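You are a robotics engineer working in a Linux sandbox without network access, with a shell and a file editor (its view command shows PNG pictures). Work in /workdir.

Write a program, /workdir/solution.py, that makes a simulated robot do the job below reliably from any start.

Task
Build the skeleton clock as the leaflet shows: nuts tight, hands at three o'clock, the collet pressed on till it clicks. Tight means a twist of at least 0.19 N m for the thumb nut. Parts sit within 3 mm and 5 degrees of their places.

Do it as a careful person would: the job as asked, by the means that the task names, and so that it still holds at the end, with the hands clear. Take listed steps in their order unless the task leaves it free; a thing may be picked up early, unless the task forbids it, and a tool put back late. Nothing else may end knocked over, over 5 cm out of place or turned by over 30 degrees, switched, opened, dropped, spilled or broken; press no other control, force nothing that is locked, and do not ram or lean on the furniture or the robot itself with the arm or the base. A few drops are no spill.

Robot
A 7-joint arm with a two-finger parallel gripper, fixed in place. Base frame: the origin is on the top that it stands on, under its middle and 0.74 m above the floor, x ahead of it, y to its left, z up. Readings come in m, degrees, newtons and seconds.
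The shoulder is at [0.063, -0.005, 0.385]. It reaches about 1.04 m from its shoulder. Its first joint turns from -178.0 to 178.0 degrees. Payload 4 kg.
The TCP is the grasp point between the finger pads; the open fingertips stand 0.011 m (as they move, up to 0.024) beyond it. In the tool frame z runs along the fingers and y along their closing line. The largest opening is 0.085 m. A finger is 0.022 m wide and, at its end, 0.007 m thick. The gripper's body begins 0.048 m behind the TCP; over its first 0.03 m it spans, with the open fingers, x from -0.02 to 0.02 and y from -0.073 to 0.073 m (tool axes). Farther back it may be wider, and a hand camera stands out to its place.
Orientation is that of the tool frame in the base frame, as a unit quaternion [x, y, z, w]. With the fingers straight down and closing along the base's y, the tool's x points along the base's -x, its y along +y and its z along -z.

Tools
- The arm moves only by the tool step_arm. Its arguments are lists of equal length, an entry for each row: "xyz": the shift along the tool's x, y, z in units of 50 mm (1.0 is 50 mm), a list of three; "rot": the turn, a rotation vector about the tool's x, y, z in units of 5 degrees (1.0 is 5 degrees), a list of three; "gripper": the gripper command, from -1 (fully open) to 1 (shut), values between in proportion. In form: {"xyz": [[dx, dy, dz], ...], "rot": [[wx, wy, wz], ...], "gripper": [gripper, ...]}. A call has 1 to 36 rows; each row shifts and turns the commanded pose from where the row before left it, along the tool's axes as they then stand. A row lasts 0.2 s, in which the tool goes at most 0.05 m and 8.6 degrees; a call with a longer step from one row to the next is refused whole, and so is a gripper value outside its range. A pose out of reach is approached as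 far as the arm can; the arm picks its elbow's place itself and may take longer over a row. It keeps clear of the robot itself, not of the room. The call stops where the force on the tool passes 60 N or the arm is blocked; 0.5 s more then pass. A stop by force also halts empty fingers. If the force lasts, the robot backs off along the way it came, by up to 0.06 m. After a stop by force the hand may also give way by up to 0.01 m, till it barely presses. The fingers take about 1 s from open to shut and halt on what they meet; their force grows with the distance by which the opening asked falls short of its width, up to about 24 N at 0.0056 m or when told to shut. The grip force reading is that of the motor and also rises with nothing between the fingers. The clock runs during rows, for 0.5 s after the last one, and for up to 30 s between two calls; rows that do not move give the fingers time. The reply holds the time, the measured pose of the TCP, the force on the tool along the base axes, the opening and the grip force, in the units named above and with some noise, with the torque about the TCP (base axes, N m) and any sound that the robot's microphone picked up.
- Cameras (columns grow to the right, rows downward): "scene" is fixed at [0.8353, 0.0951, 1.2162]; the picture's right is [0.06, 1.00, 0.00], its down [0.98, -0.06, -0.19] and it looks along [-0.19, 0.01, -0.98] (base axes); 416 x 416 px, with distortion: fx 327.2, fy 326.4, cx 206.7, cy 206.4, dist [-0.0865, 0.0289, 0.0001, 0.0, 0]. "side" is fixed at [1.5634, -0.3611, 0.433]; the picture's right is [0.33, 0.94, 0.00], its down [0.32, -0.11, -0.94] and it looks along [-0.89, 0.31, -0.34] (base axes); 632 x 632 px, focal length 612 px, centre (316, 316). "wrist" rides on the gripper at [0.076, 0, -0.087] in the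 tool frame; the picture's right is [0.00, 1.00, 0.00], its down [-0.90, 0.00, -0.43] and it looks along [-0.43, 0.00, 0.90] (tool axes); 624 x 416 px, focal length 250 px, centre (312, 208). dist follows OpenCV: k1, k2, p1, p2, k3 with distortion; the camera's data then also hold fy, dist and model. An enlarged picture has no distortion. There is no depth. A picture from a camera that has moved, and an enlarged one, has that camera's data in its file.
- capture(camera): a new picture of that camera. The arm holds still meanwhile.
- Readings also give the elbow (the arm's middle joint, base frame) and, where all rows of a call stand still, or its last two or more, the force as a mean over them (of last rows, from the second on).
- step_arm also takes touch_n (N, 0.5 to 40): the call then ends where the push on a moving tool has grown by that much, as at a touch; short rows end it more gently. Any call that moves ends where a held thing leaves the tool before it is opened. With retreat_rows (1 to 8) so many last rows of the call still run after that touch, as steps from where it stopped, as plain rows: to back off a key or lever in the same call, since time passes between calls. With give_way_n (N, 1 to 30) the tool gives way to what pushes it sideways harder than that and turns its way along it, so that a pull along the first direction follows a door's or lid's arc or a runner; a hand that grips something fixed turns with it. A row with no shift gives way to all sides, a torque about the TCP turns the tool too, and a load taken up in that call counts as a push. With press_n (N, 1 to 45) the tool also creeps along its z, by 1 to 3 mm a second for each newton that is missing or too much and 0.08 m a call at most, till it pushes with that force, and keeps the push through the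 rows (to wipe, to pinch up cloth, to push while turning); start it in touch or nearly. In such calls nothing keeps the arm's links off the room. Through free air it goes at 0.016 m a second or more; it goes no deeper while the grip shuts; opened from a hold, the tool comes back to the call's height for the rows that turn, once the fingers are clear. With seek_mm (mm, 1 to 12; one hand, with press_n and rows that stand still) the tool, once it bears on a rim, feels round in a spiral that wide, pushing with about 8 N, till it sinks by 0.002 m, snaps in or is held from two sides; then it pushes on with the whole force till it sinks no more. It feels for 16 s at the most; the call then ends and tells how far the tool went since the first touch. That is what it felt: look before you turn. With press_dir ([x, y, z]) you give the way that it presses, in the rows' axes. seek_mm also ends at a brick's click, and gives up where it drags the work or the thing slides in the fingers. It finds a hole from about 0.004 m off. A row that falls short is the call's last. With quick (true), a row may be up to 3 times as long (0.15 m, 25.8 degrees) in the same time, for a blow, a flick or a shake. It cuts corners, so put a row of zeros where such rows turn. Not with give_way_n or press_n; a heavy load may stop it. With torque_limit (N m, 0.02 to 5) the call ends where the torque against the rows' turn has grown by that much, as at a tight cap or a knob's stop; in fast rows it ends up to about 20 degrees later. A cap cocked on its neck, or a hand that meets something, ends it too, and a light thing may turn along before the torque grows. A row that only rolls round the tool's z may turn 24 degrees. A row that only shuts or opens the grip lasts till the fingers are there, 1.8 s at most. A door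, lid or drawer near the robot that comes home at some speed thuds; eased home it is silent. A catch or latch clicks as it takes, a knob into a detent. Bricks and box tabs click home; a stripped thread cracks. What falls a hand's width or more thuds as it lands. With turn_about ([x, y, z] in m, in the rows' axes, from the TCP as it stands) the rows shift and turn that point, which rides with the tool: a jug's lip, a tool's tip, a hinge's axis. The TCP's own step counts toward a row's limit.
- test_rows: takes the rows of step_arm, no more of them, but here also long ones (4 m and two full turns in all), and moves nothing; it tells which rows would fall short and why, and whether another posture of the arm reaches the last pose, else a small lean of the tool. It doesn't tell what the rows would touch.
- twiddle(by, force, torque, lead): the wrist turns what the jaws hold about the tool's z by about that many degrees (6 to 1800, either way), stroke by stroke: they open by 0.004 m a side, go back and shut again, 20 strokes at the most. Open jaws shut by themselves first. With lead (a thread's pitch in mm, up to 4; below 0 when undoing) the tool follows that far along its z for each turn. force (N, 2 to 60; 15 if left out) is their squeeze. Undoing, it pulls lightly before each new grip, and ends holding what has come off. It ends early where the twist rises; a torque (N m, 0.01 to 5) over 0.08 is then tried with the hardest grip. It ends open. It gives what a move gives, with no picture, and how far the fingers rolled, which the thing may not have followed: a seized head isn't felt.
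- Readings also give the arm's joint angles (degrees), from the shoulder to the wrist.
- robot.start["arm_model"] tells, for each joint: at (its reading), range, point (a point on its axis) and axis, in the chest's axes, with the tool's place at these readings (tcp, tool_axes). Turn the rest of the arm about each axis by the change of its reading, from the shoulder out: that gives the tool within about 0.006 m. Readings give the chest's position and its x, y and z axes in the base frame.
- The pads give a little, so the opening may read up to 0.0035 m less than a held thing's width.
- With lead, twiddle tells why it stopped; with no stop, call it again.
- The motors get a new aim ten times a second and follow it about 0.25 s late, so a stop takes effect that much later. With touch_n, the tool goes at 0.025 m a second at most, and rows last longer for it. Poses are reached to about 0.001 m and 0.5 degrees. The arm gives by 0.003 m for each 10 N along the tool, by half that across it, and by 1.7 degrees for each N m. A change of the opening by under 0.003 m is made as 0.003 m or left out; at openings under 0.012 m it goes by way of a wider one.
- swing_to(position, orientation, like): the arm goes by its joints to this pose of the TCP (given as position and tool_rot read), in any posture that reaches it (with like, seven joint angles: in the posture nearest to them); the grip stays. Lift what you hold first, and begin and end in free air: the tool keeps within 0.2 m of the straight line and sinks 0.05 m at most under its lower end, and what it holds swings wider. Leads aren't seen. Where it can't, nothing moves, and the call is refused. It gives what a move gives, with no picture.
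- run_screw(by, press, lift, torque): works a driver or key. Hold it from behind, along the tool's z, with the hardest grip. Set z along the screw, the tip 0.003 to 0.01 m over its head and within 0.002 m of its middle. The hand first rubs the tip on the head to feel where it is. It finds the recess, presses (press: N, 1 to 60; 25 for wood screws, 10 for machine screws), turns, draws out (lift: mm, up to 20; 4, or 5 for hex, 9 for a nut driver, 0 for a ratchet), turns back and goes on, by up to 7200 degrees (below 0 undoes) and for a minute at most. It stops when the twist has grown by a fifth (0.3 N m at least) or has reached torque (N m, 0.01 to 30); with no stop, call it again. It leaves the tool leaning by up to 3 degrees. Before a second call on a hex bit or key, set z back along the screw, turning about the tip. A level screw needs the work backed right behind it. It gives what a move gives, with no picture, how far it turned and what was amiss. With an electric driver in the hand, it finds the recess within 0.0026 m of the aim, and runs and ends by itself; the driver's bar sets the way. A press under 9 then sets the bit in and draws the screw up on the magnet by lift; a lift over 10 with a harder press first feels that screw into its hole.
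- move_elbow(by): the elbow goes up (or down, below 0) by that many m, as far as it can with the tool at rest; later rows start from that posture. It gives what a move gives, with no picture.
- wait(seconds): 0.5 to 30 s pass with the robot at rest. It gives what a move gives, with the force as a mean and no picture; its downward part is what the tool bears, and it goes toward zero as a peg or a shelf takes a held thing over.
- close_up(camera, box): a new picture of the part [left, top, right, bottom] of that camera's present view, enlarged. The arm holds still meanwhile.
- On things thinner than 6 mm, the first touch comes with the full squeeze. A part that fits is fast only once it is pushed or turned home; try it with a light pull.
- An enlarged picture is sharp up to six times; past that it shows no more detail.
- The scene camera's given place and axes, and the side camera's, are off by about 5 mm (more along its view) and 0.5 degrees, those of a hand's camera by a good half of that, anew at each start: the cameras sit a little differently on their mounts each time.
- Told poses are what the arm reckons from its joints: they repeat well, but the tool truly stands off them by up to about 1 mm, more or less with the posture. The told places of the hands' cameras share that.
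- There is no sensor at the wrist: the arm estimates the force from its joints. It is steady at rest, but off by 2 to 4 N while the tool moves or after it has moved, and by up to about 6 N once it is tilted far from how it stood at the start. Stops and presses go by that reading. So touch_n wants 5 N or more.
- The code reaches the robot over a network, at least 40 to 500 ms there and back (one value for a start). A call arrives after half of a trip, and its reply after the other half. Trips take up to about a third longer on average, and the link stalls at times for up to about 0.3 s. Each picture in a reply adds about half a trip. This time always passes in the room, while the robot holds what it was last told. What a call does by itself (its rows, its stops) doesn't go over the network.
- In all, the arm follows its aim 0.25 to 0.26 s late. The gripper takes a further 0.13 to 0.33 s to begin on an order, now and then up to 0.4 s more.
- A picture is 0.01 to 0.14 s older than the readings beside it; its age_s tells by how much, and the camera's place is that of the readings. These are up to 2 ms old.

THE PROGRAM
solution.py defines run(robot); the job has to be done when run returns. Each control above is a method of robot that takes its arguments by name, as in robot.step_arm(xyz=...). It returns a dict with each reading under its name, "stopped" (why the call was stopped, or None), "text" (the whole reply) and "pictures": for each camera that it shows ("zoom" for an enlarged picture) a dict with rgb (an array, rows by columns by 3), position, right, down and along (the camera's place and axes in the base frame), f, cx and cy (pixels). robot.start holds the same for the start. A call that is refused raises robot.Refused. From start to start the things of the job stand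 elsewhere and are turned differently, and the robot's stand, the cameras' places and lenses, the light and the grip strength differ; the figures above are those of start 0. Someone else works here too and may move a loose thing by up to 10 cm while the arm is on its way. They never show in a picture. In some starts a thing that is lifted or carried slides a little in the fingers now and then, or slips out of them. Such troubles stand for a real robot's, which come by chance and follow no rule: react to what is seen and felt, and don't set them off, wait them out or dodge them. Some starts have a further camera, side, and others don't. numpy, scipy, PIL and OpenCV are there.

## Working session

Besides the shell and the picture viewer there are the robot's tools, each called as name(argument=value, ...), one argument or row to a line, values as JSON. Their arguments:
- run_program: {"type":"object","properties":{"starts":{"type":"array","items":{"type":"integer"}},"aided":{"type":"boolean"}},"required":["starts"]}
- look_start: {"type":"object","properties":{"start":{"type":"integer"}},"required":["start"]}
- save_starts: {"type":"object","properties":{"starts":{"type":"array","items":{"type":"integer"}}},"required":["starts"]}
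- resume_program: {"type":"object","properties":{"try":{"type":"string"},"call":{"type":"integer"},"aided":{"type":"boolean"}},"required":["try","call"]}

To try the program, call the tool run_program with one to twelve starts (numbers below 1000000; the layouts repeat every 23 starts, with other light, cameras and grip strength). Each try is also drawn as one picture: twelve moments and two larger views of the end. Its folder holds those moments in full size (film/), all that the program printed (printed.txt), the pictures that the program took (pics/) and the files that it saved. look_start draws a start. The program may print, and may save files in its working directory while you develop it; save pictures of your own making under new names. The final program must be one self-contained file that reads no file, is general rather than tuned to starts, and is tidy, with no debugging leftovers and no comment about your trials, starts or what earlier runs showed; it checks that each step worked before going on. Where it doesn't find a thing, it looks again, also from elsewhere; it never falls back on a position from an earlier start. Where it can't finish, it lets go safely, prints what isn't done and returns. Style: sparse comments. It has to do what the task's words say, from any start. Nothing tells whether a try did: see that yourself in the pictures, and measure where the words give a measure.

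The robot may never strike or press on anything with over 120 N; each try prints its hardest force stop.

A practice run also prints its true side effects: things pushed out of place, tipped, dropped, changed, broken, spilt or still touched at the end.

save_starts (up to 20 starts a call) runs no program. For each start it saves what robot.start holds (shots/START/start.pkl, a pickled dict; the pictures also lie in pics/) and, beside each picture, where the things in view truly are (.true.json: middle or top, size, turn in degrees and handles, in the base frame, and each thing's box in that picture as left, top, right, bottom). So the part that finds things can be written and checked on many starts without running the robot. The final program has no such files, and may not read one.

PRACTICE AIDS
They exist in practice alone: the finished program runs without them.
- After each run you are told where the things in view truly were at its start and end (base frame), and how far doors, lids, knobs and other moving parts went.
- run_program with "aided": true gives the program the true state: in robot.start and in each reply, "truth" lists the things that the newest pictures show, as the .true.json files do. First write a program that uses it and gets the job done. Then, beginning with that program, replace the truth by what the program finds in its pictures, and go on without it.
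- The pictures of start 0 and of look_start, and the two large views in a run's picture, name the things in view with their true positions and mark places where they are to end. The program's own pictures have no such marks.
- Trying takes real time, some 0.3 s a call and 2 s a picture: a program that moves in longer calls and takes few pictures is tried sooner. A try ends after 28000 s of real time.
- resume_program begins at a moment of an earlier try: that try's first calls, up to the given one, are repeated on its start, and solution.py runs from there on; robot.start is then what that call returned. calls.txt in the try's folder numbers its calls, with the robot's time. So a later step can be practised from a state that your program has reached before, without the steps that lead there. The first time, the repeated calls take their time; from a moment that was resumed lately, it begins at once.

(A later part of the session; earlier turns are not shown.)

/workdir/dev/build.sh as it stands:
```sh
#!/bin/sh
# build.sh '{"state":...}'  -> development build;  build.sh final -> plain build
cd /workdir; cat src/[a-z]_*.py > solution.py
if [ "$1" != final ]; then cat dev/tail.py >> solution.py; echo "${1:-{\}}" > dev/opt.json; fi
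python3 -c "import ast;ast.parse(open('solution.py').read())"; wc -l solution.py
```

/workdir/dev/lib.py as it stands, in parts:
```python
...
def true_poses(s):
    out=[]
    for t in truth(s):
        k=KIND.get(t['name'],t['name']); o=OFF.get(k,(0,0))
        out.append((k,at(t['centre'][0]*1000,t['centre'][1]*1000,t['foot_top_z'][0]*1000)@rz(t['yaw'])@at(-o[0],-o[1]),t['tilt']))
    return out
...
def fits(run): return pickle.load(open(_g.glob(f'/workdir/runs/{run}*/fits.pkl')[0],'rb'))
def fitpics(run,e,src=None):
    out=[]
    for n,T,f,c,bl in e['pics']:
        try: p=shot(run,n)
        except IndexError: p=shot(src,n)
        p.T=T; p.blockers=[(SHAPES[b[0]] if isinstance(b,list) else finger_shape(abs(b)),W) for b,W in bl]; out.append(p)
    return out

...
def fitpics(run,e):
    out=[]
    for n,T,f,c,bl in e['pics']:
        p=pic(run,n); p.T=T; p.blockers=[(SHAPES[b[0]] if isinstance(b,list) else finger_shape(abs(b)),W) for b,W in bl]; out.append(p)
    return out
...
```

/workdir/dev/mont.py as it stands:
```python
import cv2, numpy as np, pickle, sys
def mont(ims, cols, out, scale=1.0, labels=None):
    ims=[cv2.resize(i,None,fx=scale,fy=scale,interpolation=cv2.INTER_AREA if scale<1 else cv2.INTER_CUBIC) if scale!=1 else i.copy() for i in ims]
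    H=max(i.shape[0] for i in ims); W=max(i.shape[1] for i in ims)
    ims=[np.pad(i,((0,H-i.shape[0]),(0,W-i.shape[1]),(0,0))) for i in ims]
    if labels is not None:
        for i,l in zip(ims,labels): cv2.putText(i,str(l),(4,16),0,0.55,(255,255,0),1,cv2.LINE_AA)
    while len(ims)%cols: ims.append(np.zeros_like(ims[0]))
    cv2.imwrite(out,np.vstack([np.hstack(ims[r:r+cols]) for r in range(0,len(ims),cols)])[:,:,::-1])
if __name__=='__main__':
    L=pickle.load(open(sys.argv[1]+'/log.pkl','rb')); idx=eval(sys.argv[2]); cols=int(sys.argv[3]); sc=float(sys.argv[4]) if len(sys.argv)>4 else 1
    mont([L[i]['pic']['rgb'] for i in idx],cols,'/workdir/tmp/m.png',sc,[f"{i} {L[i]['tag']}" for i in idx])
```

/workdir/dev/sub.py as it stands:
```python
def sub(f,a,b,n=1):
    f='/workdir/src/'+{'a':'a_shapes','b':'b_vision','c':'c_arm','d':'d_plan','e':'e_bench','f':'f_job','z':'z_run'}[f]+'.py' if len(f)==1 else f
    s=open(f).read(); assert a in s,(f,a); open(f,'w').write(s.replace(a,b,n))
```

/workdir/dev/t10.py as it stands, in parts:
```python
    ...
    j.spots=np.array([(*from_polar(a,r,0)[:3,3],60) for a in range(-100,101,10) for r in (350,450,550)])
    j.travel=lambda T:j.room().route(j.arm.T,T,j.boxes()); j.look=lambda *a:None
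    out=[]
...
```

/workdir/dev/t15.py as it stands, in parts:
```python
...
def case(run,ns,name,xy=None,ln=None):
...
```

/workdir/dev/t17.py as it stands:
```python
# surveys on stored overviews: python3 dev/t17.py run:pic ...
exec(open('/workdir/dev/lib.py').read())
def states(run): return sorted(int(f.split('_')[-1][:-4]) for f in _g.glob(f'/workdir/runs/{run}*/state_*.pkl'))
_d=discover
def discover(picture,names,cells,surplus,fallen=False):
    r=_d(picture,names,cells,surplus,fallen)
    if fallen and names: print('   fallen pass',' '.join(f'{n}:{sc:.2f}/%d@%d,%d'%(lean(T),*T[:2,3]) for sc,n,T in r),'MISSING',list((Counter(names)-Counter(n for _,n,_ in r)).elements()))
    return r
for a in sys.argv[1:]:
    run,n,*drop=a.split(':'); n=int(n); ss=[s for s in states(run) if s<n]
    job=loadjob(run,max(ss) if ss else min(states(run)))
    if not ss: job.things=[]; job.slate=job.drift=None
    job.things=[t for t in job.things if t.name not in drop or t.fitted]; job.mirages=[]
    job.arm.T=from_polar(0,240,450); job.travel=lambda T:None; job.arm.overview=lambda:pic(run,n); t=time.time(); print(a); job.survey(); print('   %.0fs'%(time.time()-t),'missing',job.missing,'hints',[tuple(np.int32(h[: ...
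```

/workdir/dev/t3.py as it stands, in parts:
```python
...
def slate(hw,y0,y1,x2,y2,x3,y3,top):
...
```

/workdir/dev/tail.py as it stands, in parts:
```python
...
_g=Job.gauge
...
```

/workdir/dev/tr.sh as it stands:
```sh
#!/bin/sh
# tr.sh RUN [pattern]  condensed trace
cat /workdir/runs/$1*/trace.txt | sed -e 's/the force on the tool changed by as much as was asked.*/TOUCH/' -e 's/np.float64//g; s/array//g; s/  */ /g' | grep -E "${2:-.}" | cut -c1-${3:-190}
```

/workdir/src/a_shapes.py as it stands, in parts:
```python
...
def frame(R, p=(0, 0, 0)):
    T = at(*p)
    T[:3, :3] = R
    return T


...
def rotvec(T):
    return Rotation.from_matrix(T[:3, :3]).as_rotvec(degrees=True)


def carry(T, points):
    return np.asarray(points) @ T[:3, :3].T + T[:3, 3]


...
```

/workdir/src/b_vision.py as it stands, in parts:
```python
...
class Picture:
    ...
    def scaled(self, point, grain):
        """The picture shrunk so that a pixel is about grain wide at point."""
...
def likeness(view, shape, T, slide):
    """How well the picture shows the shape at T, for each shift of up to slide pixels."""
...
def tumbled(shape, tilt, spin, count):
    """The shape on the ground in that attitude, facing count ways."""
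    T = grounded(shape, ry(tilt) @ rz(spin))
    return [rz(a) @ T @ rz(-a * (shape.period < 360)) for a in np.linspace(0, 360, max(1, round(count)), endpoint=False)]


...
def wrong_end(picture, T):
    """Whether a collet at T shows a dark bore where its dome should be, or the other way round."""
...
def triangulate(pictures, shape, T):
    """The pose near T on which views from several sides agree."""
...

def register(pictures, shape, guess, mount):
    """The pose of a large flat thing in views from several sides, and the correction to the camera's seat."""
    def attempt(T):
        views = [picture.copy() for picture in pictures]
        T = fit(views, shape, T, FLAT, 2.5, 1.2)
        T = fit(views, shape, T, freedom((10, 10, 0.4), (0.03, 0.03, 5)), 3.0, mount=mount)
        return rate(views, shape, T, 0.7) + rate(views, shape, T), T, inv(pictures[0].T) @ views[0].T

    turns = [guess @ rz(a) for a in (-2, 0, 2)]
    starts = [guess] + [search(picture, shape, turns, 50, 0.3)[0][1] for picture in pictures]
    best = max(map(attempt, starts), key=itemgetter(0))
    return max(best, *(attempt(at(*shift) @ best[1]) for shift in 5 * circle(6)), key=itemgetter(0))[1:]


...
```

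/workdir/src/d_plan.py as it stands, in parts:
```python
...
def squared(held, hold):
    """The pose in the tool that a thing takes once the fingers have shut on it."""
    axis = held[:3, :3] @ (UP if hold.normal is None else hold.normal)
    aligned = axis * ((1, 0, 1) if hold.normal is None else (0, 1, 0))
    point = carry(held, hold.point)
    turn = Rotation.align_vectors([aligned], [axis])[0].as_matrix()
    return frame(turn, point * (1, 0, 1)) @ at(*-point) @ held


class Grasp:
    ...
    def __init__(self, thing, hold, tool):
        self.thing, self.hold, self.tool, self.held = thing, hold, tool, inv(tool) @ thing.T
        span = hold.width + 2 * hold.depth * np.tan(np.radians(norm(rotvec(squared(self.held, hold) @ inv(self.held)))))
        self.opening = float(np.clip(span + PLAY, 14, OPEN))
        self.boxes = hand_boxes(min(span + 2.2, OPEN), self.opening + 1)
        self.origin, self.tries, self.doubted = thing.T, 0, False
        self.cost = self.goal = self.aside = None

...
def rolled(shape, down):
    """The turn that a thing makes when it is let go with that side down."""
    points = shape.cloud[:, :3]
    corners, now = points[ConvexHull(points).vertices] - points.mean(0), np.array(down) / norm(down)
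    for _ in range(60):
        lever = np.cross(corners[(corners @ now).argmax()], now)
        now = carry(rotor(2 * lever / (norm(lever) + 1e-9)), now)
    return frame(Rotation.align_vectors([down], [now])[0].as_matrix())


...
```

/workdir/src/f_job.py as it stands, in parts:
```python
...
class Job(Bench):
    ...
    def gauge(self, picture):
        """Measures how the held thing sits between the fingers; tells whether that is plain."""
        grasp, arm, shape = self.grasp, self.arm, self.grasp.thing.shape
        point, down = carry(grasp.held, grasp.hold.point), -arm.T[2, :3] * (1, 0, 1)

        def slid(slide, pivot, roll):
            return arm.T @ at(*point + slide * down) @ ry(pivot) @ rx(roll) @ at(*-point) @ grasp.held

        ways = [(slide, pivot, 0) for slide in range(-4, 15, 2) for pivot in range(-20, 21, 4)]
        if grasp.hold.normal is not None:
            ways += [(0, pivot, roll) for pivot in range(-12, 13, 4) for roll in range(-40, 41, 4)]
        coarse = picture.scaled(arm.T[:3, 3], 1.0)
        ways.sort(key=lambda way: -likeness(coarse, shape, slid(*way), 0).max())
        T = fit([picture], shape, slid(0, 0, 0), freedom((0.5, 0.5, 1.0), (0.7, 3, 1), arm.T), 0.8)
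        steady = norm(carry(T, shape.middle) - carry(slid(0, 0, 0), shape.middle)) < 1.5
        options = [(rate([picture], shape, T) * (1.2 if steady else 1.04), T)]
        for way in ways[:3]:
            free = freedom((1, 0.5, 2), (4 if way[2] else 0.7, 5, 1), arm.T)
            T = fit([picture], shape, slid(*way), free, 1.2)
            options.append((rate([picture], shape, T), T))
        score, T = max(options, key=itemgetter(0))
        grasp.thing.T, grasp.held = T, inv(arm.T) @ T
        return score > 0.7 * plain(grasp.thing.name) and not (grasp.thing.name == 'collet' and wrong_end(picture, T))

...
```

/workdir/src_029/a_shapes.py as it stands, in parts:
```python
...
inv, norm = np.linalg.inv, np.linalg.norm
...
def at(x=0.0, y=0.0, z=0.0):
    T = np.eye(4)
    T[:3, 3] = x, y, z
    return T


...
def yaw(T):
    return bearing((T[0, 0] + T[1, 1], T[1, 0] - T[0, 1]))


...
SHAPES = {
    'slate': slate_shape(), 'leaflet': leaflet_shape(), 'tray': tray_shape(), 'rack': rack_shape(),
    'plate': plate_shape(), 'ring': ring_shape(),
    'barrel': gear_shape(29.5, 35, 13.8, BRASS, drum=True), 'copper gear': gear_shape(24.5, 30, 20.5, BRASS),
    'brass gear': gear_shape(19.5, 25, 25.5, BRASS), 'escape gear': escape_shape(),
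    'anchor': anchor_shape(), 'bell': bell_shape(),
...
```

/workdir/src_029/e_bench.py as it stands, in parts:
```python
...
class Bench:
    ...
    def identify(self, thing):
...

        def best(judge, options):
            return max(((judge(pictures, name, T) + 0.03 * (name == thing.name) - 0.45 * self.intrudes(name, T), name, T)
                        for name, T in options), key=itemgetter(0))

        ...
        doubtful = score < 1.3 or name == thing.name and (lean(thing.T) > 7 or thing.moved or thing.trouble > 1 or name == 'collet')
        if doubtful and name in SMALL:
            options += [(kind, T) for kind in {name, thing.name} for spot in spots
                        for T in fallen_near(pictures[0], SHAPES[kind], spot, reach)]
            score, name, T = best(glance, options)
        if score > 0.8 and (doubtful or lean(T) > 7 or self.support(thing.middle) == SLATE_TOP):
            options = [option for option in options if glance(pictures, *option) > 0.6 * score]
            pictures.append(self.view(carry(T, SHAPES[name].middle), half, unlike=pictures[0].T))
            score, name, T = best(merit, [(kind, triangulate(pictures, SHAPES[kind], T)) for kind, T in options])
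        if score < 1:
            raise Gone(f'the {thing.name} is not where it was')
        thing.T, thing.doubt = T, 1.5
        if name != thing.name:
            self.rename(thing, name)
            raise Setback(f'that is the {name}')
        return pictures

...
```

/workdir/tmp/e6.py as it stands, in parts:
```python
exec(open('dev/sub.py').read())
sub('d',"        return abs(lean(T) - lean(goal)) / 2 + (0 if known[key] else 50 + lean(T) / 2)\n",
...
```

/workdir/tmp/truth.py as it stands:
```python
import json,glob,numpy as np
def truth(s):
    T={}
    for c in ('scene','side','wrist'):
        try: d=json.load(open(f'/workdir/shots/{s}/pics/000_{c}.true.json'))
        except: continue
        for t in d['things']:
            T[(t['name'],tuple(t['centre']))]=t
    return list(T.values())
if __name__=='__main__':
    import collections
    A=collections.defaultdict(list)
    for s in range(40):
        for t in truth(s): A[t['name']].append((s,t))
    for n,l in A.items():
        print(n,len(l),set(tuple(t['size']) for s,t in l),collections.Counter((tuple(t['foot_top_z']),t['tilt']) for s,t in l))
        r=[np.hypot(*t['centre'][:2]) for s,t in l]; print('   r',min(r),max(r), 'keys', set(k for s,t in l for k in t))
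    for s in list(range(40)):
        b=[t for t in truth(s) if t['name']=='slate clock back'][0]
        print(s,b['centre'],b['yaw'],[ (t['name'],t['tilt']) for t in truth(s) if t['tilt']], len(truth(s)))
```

View /workdir/tmp/m.png

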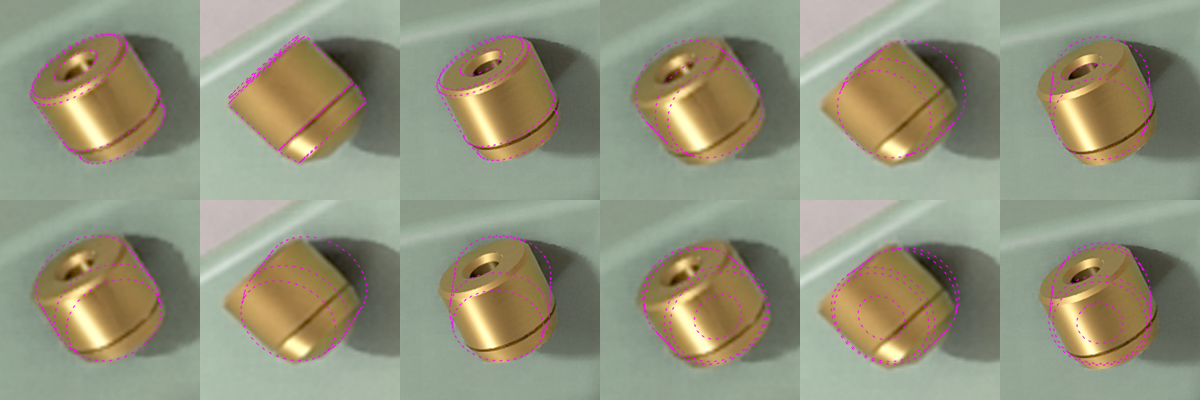

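```bash
cd /workdir; cat > /tmp/e.py <<'E'
exec(open('dev/sub.py').read())
sub('b','''def register(pictures, shape, guess, mount):''','''def swivelled(pictures, shape, T):
    """The likeliest attitudes of a round thing that has its middle where T puts it."""
    middle = carry(T, shape.middle)
    views = [picture.scaled(middle, shape.grain / 2) for picture in pictures]
    poses = [at(*middle) @ frame(pose[:3, :3]) @ at(*-shape.middle) for tilt in range(0, 181, 15)
             for pose in tumbled(shape, tilt, 0, 24 * np.sin(np.radians(tilt)))]
    return sorted(poses, key=lambda pose: -sum(likeness(view, shape, pose, 5).max() for view in views))[:4]


def register(pictures, shape, guess, mount):''')
sub('e','''            score, name, T = best(merit, [(kind, triangulate(pictures, SHAPES[kind], T)) for kind, T in options])
''','''            score, name, T = best(merit, located(options))
            if not SHAPES[name].period:
                score, name, T = best(merit, [(name, T)] + located(product([name], swivelled(pictures, SHAPES[name], T))))
''')
sub('e','''        def best(judge, options):''','''        def located(options):
            return [(name, triangulate(pictures, SHAPES[name], T)) for name, T in options]

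        def best(judge, options):''')
E
python3 /tmp/e.py; cat > dev/t20.py <<'E'
exec(open('/workdir/dev/t15.py').read().split("if __name__")[0])
R='028_start'; ims=[]
for c in [('029_start27',(406,408),'collet'),(R+'70',(482,484),'collet'),(R+'70',(505,507),'collet'),(R+'70',(551,553),'collet'),(R+'56',(444,446),'nut',(239,-391,9),71),(R+'56',(448,450),'nut'),(R+'56',(488,490),'nut'),(R+'56',(420,422),'nut',(668,-127,68))]:
    ims+=case(*c)
mont(ims,8,'/workdir/tmp/m.png',1,['']*len(ims))
E
python3 dev/t20.py &
cat > dev/t21.py <<'E'
exec(open('/workdir/dev/lib.py').read())
# wrong_end false positives on held collets
n=0
for d in sorted(_g.glob('/workdir/runs/02[789]_start*')):
    run=d.split('/')[-1]
    try: L=fits(run)
    except Exception: continue
    out={}
    for e in L:
        if e['who']=='gauge' and e['name']=='collet' and e['pics'][0][0] not in out:
            p=fitpics(run,e)[0]; ray=p.T[:3,3]-e['T'][:3,3]
            out[e['pics'][0][0]]='%d(%.2f)'%(wrong_end(p,e['T']),ray@e['T'][:3,2]/norm(ray))
    print(run,*out.values())
E
python3 dev/t21.py; wait
```

```text
027_start23 0(0.91) 1(0.90)
027_start24 0(0.84) 1(0.87)
027_start25 0(0.83) 0(0.83)
027_start36
027_start38 0(0.83) 0(0.83)
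027_start41 0(0.83) 0(0.84)
027_start57 0(0.84) 0(0.84)
027_start58 0(0.83) 0(0.83)
028_start26
028_start28
028_start30
028_start37
028_start44
028_start56
028_start59 0(0.84) 0(0.84)
028_start70 0(-0.52) 0(0.74) 1(0.73) 1(0.74) 0(0.90) 0(0.90) 0(0.89) 0(0.89) 0(0.89) 1(0.90) 0(0.92) 1(0.92) 0(0.93) 1(0.92) 0(0.91) 0(0.91) 0(0.99) 0(0.99)
029_start16
029_start19
029_start20 0(0.86) 0(0.86)
029_start22 0(0.84) 0(0.84)
029_start27 0(0.83) 0(0.85)
029_start6 0(0.83) 0(0.83)
029_start8 0(0.84) 0(0.83)
029_start9 0(0.84) 1(0.84)
27 (406, 408) collet 2s ok collet [ 433.5 -355.5    6.9] lean 90 low -0.0 merit 1.51 2
70 (482, 484) collet 2s ok collet [ 479.8 -357.8    6.7] lean 180 low 0.1 merit 1.50 2
70 (505, 507) collet 3s ok collet [ 281.  -460.3    6.2] lean 89 low -0.8 merit 1.50 2
70 (551, 553) collet 4s ok collet [ 584.4 -236.6    5.9] lean 90 low -0.9 merit 1.46 2
56 (444, 446) nut 4s Gone('the nut is not where it was') nut [ 239.  -391.    21.6] lean 71 low 9.0 merit 0.08 2
56 (448, 450) nut 7s Gone('the nut is not where it was') nut [ 237.2 -378.8    5.9] lean 99 low -7.2 merit 0.78 2
56 (488, 490) nut 5s Gone('the nut is not where it was') nut [ 213.6 -599.6   13.7] lean 91 low 1.2 merit 0.62 2
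56 (420, 422) nut 4s ok nut [ 667.4 -127.3   73.3] lean 180 low 67.4 merit 1.16 2
```

View /workdir/tmp/m.png

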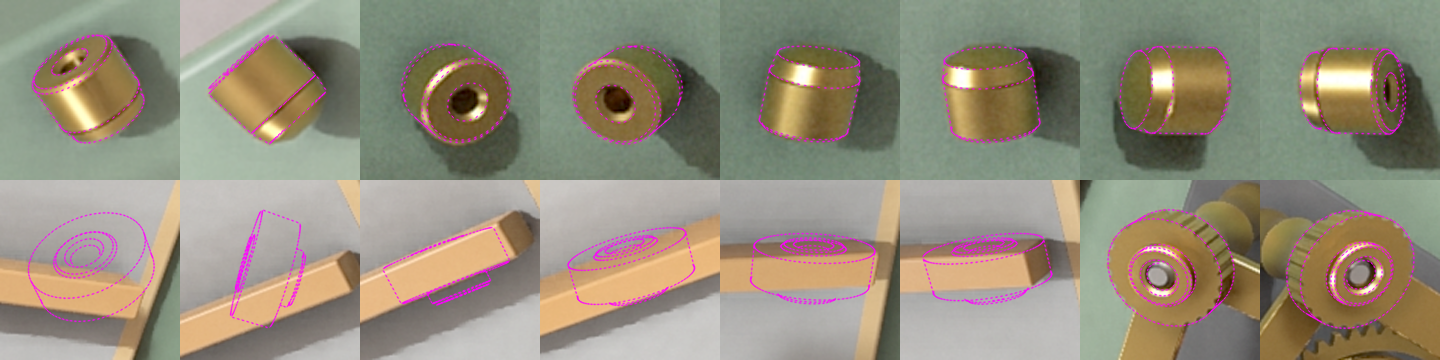

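```bash
cd /workdir; cat > /tmp/e.py <<'E'
exec(open('dev/sub.py').read())
sub('f',''' and not (grasp.thing.name == 'collet' and wrong_end(picture, T))''','')
sub('dev/t17.py',"'missing',job.missing,","'slate',job.slate.T[:2,3].round(),'%.1f'%yaw(job.slate.T),'true',[(T[:2,3].round(),round(yaw(T),1)) for k,T,_ in true_poses(int(run.split('start')[1])%23) if k=='slate'],'missing',job.missing,")
E
python3 /tmp/e.py; for r in 029_start22 029_start19 029_start27 029_start16; do echo $r $(dev/tr.sh $r 'overview' | head -3 | sed 's/.*overview//'); done
(python3 dev/t17.py 029_start22:10 029_start19:10 029_start8:10 029_start9:10 2>&1 | cut -c1-250) & (python3 dev/t17.py 029_start27:10 029_start16:10 029_start20:10 029_start6:10 2>&1 | cut -c1-250); wait
```

```text
029_start22 p10 p34 p52
029_start19 p11
029_start27 p10 p470 p509
029_start16 p10
029_start22:10
   fallen pass escape gear:0.81/0@677,20 bell:0.71/0@377,-360 MISSING []
   54s slate [545. -37.] 45.9 true [(array([561., -44.]), np.float64(43.0))] missing [] hints [(68, 282), (399, 654), (708, 53), (157, -198), (87, 256), (554, 195)]
029_start19:10
Traceback (most recent call last):
  File "/workdir/dev/t17.py", line 14, in <module>
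    job.arm.T=from_polar(0,240,450); job.travel=lambda T:None; job.arm.overview=lambda:pic(run,n); t=time.time(); print(a); job.survey(); print('   %.0fs'%(time.time()-t),'slate',job.slate.T[:2,3].round(),'%.1f'%yaw(job.slate.T),'true',[(T[:2,3].roun
                                                                                                                            ~~~~~~~~~~^^
  File "/workdir/src/e_bench.py", line 175, in survey
    picture = self.arm.overview()
  File "/workdir/dev/t17.py", line 14, in <lambda>
    job.arm.T=from_polar(0,240,450); job.travel=lambda T:None; job.arm.overview=lambda:pic(run,n); t=time.time(); print(a); job.survey(); print('   %.0fs'%(time.time()-t),'slate',job.slate.T[:2,3].round(),'%.1f'%yaw(job.slate.T),'true',[(T[:2,3].roun
                                                                                       ~~~^^^^^^^
  File "<string>", line 45, in pic
IndexError: list index out of range
029_start27:10
   fallen pass escape gear:0.81/0@701,-55 bell:0.73/0@308,-371 MISSING []
   49s slate [498. -32.] -140.9 true [(array([492., -28.]), np.float64(-141.0))] missing [] hints [(99, -369), (1022, 375), (664, 53), (96, -213), (966, 125), (516, 187)]
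029_start16:10
   fallen pass escape gear:0.76/0@919,226 bell:0.62/0@355,-387 MISSING []
   63s slate [545. -61.] 47.0 true [(array([542., -67.]), np.float64(47.0))] missing [] hints [(20, -300), (385, 646), (1046, 150), (956, 69), (939, 48), (356, -449)]
029_start20:10
   fallen pass bell:0.66/0@342,-457 escape gear:0.45/0@847,43 MISSING []
   71s slate [566. -98.] 43.9 true [(array([ 570., -103.]), np.float64(44.0))] missing [] hints [(434, 607), (-111, -127), (266, 456), (603, 14), (524, 97), (670, -44)]
029_start6:10
Traceback (most recent call last):
  File "/workdir/dev/t17.py", line 14, in <module>
    job.arm.T=from_polar(0,240,450); job.travel=lambda T:None; job.arm.overview=lambda:pic(run,n); t=time.time(); print(a); job.survey(); print('   %.0fs'%(time.time()-t),'slate',job.slate.T[:2,3].round(),'%.1f'%yaw(job.slate.T),'true',[(T[:2,3].roun
                                                                                                                            ~~~~~~~~~~^^
  File "/workdir/src/e_bench.py", line 175, in survey
    picture = self.arm.overview()
  File "/workdir/dev/t17.py", line 14, in <lambda>
    job.arm.T=from_polar(0,240,450); job.travel=lambda T:None; job.arm.overview=lambda:pic(run,n); t=time.time(); print(a); job.survey(); print('   %.0fs'%(time.time()-t),'slate',job.slate.T[:2,3].round(),'%.1f'%yaw(job.slate.T),'true',[(T[:2,3].roun
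                                                                                       ~~~^^^^^^^
  File "<string>", line 45, in pic
IndexError: list index out of range
```

```bash
cd /workdir; sed -i 's/j.room().route(j.arm.T,T,j.boxes())/j.room().route(j.arm.T,T,j.boxes(),0)/' dev/t10.py; (timeout 560 python3 dev/t10.py 0 1 2 3 4 5 6 7 8 9 10 11 > tmp/t10a.txt 2>&1 &  timeout 560 python3 dev/t10.py 12 13 14 15 16 17 18 19 20 21 22 > tmp/t10b.txt 2>&1; wait); cut -c1-420 tmp/t10a.txt tmp/t10b.txt
```

```text
0 anchor r368 h15 t0/-0>h-141 t0 c14 4s; plate r762 h-113 t-10/5>h47 t-10 c17 0s; bell r957 h0 t55/-0>h0 t55 c47 ASIDE 0s; ring r262 h6 t0/-0>h-132 t-0 c12 1s; minute r416 h60 t0/-0>h-71 t-0 c10 2s
1 escape r706 h-78 t0/-0>h0 t67 c43 ASIDE 2s; anchor r722 h-60 t0/-0>h54 t-0 c12 1s; plate r350 h7 t0/-0>h149 t0 c11 0s; ring r678 h27 t5/-0>h-122 t5 c12 1s; hour h r826 h-0 t25/-0>h57 t25 c21 1s; minute r830 h17 t25/-0>h-138 t25 c26 1s
2 pillar r134 h46 t-10/22>h-1 t-10 c27 2s; anchor r683 h76 t0/-0>h-42 t-0 c11 2s; hour h r726 h60 t5/-0>h-84 t5 c13 1s; minute r789 h2 t15/-0>h26 t15 c14 1s
3 anchor r420 h-106 t0/-0>h64 t-0 c14 4s; plate r763 h67 t10/-5>h49 t10 c13 0s; bell r850 h0 t25/-0>h6 t25 c12 1s; ring r250 h-81 t-5/-0>h49 t-5 c10 1s
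4 anchor r748 h-30 t10/-0>h30 t10 c15 2s; ring r702 h115 t0/-0>h-50 t-0 c13 1s; hour h r815 h-29 t25/-0>h144 t25 c28 1s; minute r820 h17 t20/-0>h-154 t20 c25 1s
5 pillar r130 h-14 t-25/-0>h-2 t-25 c10 1s; anchor r701 h119 t0/-0>h-51 t0 c15 3s; ring r721 h-47 t5/-0>h38 t5 c11 1s; hour h r796 h15 t15/-0>h-104 t15 c20 1s; minute r828 h32 t25/-0>h-146 t25 c27 1s
6 pillar r139 h-28 t-25/-0>h0 t-25 c14 17s; anchor r697 h91 t0/-0>h-56 t0 c13 3s; hour h r815 h14 t20/-0>h-150 t20 c25 1s; minute r801 h-13 t20/-0>h7 t20 c16 1s
7 escape r907 h0 t40/-0>h0 t40 c43 ASIDE 1s; hour h r762 h-15 t10/-0>h20 t10 c10 1s; minute r819 h-14 t20/-0>h11 t20 c15 1s
8 escape r893 h-0 t35/-0>h-0 t35 c20 1s; hour h r818 h14 t20/-0>h-148 t20 c25 1s; minute r827 h2 t25/-0>h22 t25 c17 1s
9 hour h r794 h-15 t15/-0>h51 t15 c16 1s; minute r836 h-14 t25/-0>h7 t25 c17 1s
10 anchor r734 h-45 t5/-0>h143 t5 c18 2s; ring r701 h35 t0/-0>h-113 t0 c13 1s; hour h r799 h0 t15/-0>h-92 t15 c18 1s; minute r792 h-13 t15/-0>h16 t15 c14 1s
11 pillar r180 h83 t-30/5>h0 t60 c63 ASIDE 5s; escape r897 h0 t35/-0>h-140 t35 c27 1s; anchor r701 h74 t0/-0>h-74 t0 c14 2s; plate r352 h9 t0/-0>h151 t0 c11 0s; hour h r819 h-15 t20/-0>h29 t20 c18 1s; minute r827 h17 t25/-0>h-136 t25 c25 1s
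12 pillar r136 h-21 t-25/-0>h0 t-25 c113 ASIDE 60s; escape r809 h-0 t20/-0>h-5 t20 c14 1s; anchor r725 h-75 t5/-0>h56 t5 c16 1s; minute r801 h-13 t20/-0>h23 t20 c16 1s
13 pillar r183 h78 t-15/9>h0 t-50 c121 ASIDE 196s; escape r878 h-0 t35/-0>h4 t35 c21 1s; hour h r813 h30 t25/-0>h-2 t-43 c59 ASIDE 2s; minute r827 h2 t25/-0>h20 t25 c18 1s
14 pillar r138 h14 t-30/-0>h30 t-30 c10 1s; anchor r736 h-45 t5/-0>h120 t5 c15 2s; ring r746 h-13 t5/-0>h-45 t5 c10 1s; hour h r889 h1 t35/-0>h-85 t35 c29 1s; minute r827 h2 t25/-0>h10 t25 c17 1s
15 anchor r807 h-15 t20/-0>h123 t20 c20 1s; hour h r899 h0 t40/-0>h0 t40 c43 ASIDE 1s; minute r905 h1 t40/-0>h2 t40 c43 ASIDE 1s
16 pillar r138 h-14 t-25/-0>h-14 t-25 c15 1s; escape r878 h-0 t35/-0>h0 t35 c21 1s; hour h r767 h16 t10/-0>h-79 t10 c13 1s; minute r827 h-14 t25/-0>h7 t25 c18 1s
17 ring r278 h111 t5/-0>h-55 t5 c17 2s
18 pillar r207 h-74 t-20/-0>h6 t-20 c11 1s; escape r914 h-0 t45/-0>h-0 t45 c45 ASIDE 1s; anchor r731 h119 t-5/-0>h-54 t-5 c16 2s; ring r700 h29 t5/-0>h-143 t5 c14 1s; hour h r840 h31 t30/-0>h-148 t30 c31 1s; minute r853 h32 t35/-0>h-148 t35 c33 1s
19 escape r911 h0 t40/-0>h0 t40 c43 ASIDE 1s; hour h r795 h-15 t15/-0>h18 t15 c15 1s; minute r827 h-14 t25/-0>h8 t25 c18 1s
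20 escape r787 h0 t15/-0>h5 t15 c10 1s; hour h r778 h-30 t15/-0>h46 t15 c17 1s; minute r818 h1 t20/-0>h18 t20 c15 1s
21 pillar r145 h46 t-10/22>h-2 t-10 c27 1s; anchor r761 h31 t10/-0>h-39 t10 c10 1s; ring r694 h-62 t5/-0>h72 t5 c10 1s; hour h r827 h31 t25/-0>h-27 t25 c21 1s; minute r819 h-14 t20/-0>h17 t20 c16 1s
22 anchor r733 h-1 t5/-0>h6 t5 c10 1s; hour h r849 h15 t30/-0>h-134 t30 c28 1s; minute r867 h2 t30/-0>h17 t30 c20 1s
```

```bash
cd /workdir; cat > /tmp/e.py <<'E'
exec(open('dev/sub.py').read())
sub('a','''def carry(T, points):''','''def swing(a, b):
    """The least turn that takes direction a to direction b."""
    a, b = a / (norm(a) + 1e-12), b / (norm(b) + 1e-12)
    K = np.outer(b, a) - np.outer(a, b)
    return frame(np.eye(3) + K + K @ K / (1 + a @ b + 1e-12))


def carry(T, points):''')
sub('d','''    aligned = axis * ((1, 0, 1) if hold.normal is None else (0, 1, 0))
    point = carry(held, hold.point)
    turn = Rotation.align_vectors([aligned], [axis])[0].as_matrix()
    return frame(turn, point * (1, 0, 1)) @ at(*-point) @ held
''','''    point = carry(held, hold.point)
    turn = swing(axis, axis * ((1, 0, 1) if hold.normal is None else (0, 1, 0)))
    return at(point[0], 0, point[2]) @ turn @ at(*-point) @ held
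''')
sub('d','''        span = hold.width + 2 * hold.depth * np.tan(np.radians(norm(rotvec(squared(self.held, hold) @ inv(self.held)))))
''','''        askew = np.arccos(min(1, ((squared(self.held, hold) * self.held)[:3, :3].sum() - 1) / 2))
        span = hold.width + 2 * hold.depth * np.tan(askew)
''')
sub('d','''    return frame(Rotation.align_vectors([down], [now])[0].as_matrix())''','''    return swing(now, np.array(down))''')
E
python3 /tmp/e.py; cat > /tmp/p.py <<'E'
import cProfile,pstats,sys
sys.argv=['x','12']
cProfile.run(open('/workdir/dev/t10.py').read(),'/tmp/prof')
pstats.Stats('/tmp/prof').sort_stats('cumtime').print_stats(28)
E
python3 /tmp/p.py | cut -c1-150 | sed 's#/workdir/src/##' | grep -v '^$'
```

```text
12 pillar r136 h-21 t-25/-0>h0 t-25 c113 ASIDE 77s; escape r809 h-0 t20/-0>h-5 t20 c14 2s; anchor r725 h-75 t5/-0>h56 t5 c16 2s; minute r801 h-13 t20/
Sat Dec 26 15:12:26 2026    /tmp/prof
         30376272 function calls (30346349 primitive calls) in 90.681 seconds
   Ordered by: cumulative time
   List reduced from 2338 to 28 due to restriction <28>
   ncalls  tottime  percall  cumtime  percall filename:lineno(function)
    391/1    0.012    0.000   90.691   90.691 {built-in method builtins.exec}
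       15    0.003    0.000   86.747    5.783 f_job.py:30(choose_grasp)
    37/15    0.159    0.004   86.334    5.756 d_plan.py:252(plan)
15771/779    0.775    0.000   75.006    0.096 d_plan.py:236(best_goal)
       22    0.008    0.000   73.361    3.335 d_plan.py:280(rightable)
     1030    0.044    0.000   54.555    0.053 d_plan.py:254(options)
     5792    0.370    0.000   54.266    0.009 d_plan.py:187(grasps)
    15865    1.248    0.000   34.321    0.002 d_plan.py:161(pinches)
    19146    3.168    0.000   19.526    0.001 d_plan.py:77(crowding)
   125672    1.165    0.000   13.012    0.000 d_plan.py:155(awkwardness)
    74446    1.188    0.000   12.523    0.000 c_arm.py:62(reachable)
   199895    3.607    0.000   11.945    0.000 c_arm.py:32(polar)
    37640    0.911    0.000   11.621    0.000 d_plan.py:140(__init__)
    59798    4.381    0.000   10.798    0.000 c_arm.py:111(gaps)
     4844    0.026    0.000   10.083    0.002 {built-in method builtins.all}
    12470    0.043    0.000   10.004    0.001 d_plan.py:93(clear)
    16221    0.034    0.000    9.952    0.001 d_plan.py:196(<genexpr>)
   125228    1.208    0.000    8.371    0.000 d_plan.py:238(possible)
  1074608    7.597    0.000    7.597    0.000 {method 'reduce' of 'numpy.ufunc' objects}
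   132580    1.542    0.000    6.638    0.000 d_plan.py:206(rests)
   302774    6.415    0.000    6.593    0.000 a_shapes.py:66(carry)
    74779    1.623    0.000    6.021    0.000 c_arm.py:55(elbow_of)
    43296    1.057    0.000    4.935    0.000 d_plan.py:129(squared)
   275540    0.706    0.000    4.412    0.000 a_shapes.py:94(flat)
```

```bash
cd /workdir; rm -rf src_030; cp -r src src_030; dev/build.sh '{"attempts":10,"nuts":1}'; df -h /workdir | tail -1
```

```text
2209 solution.py
/dev/vda        252G  6.7G   75G   9% /
```

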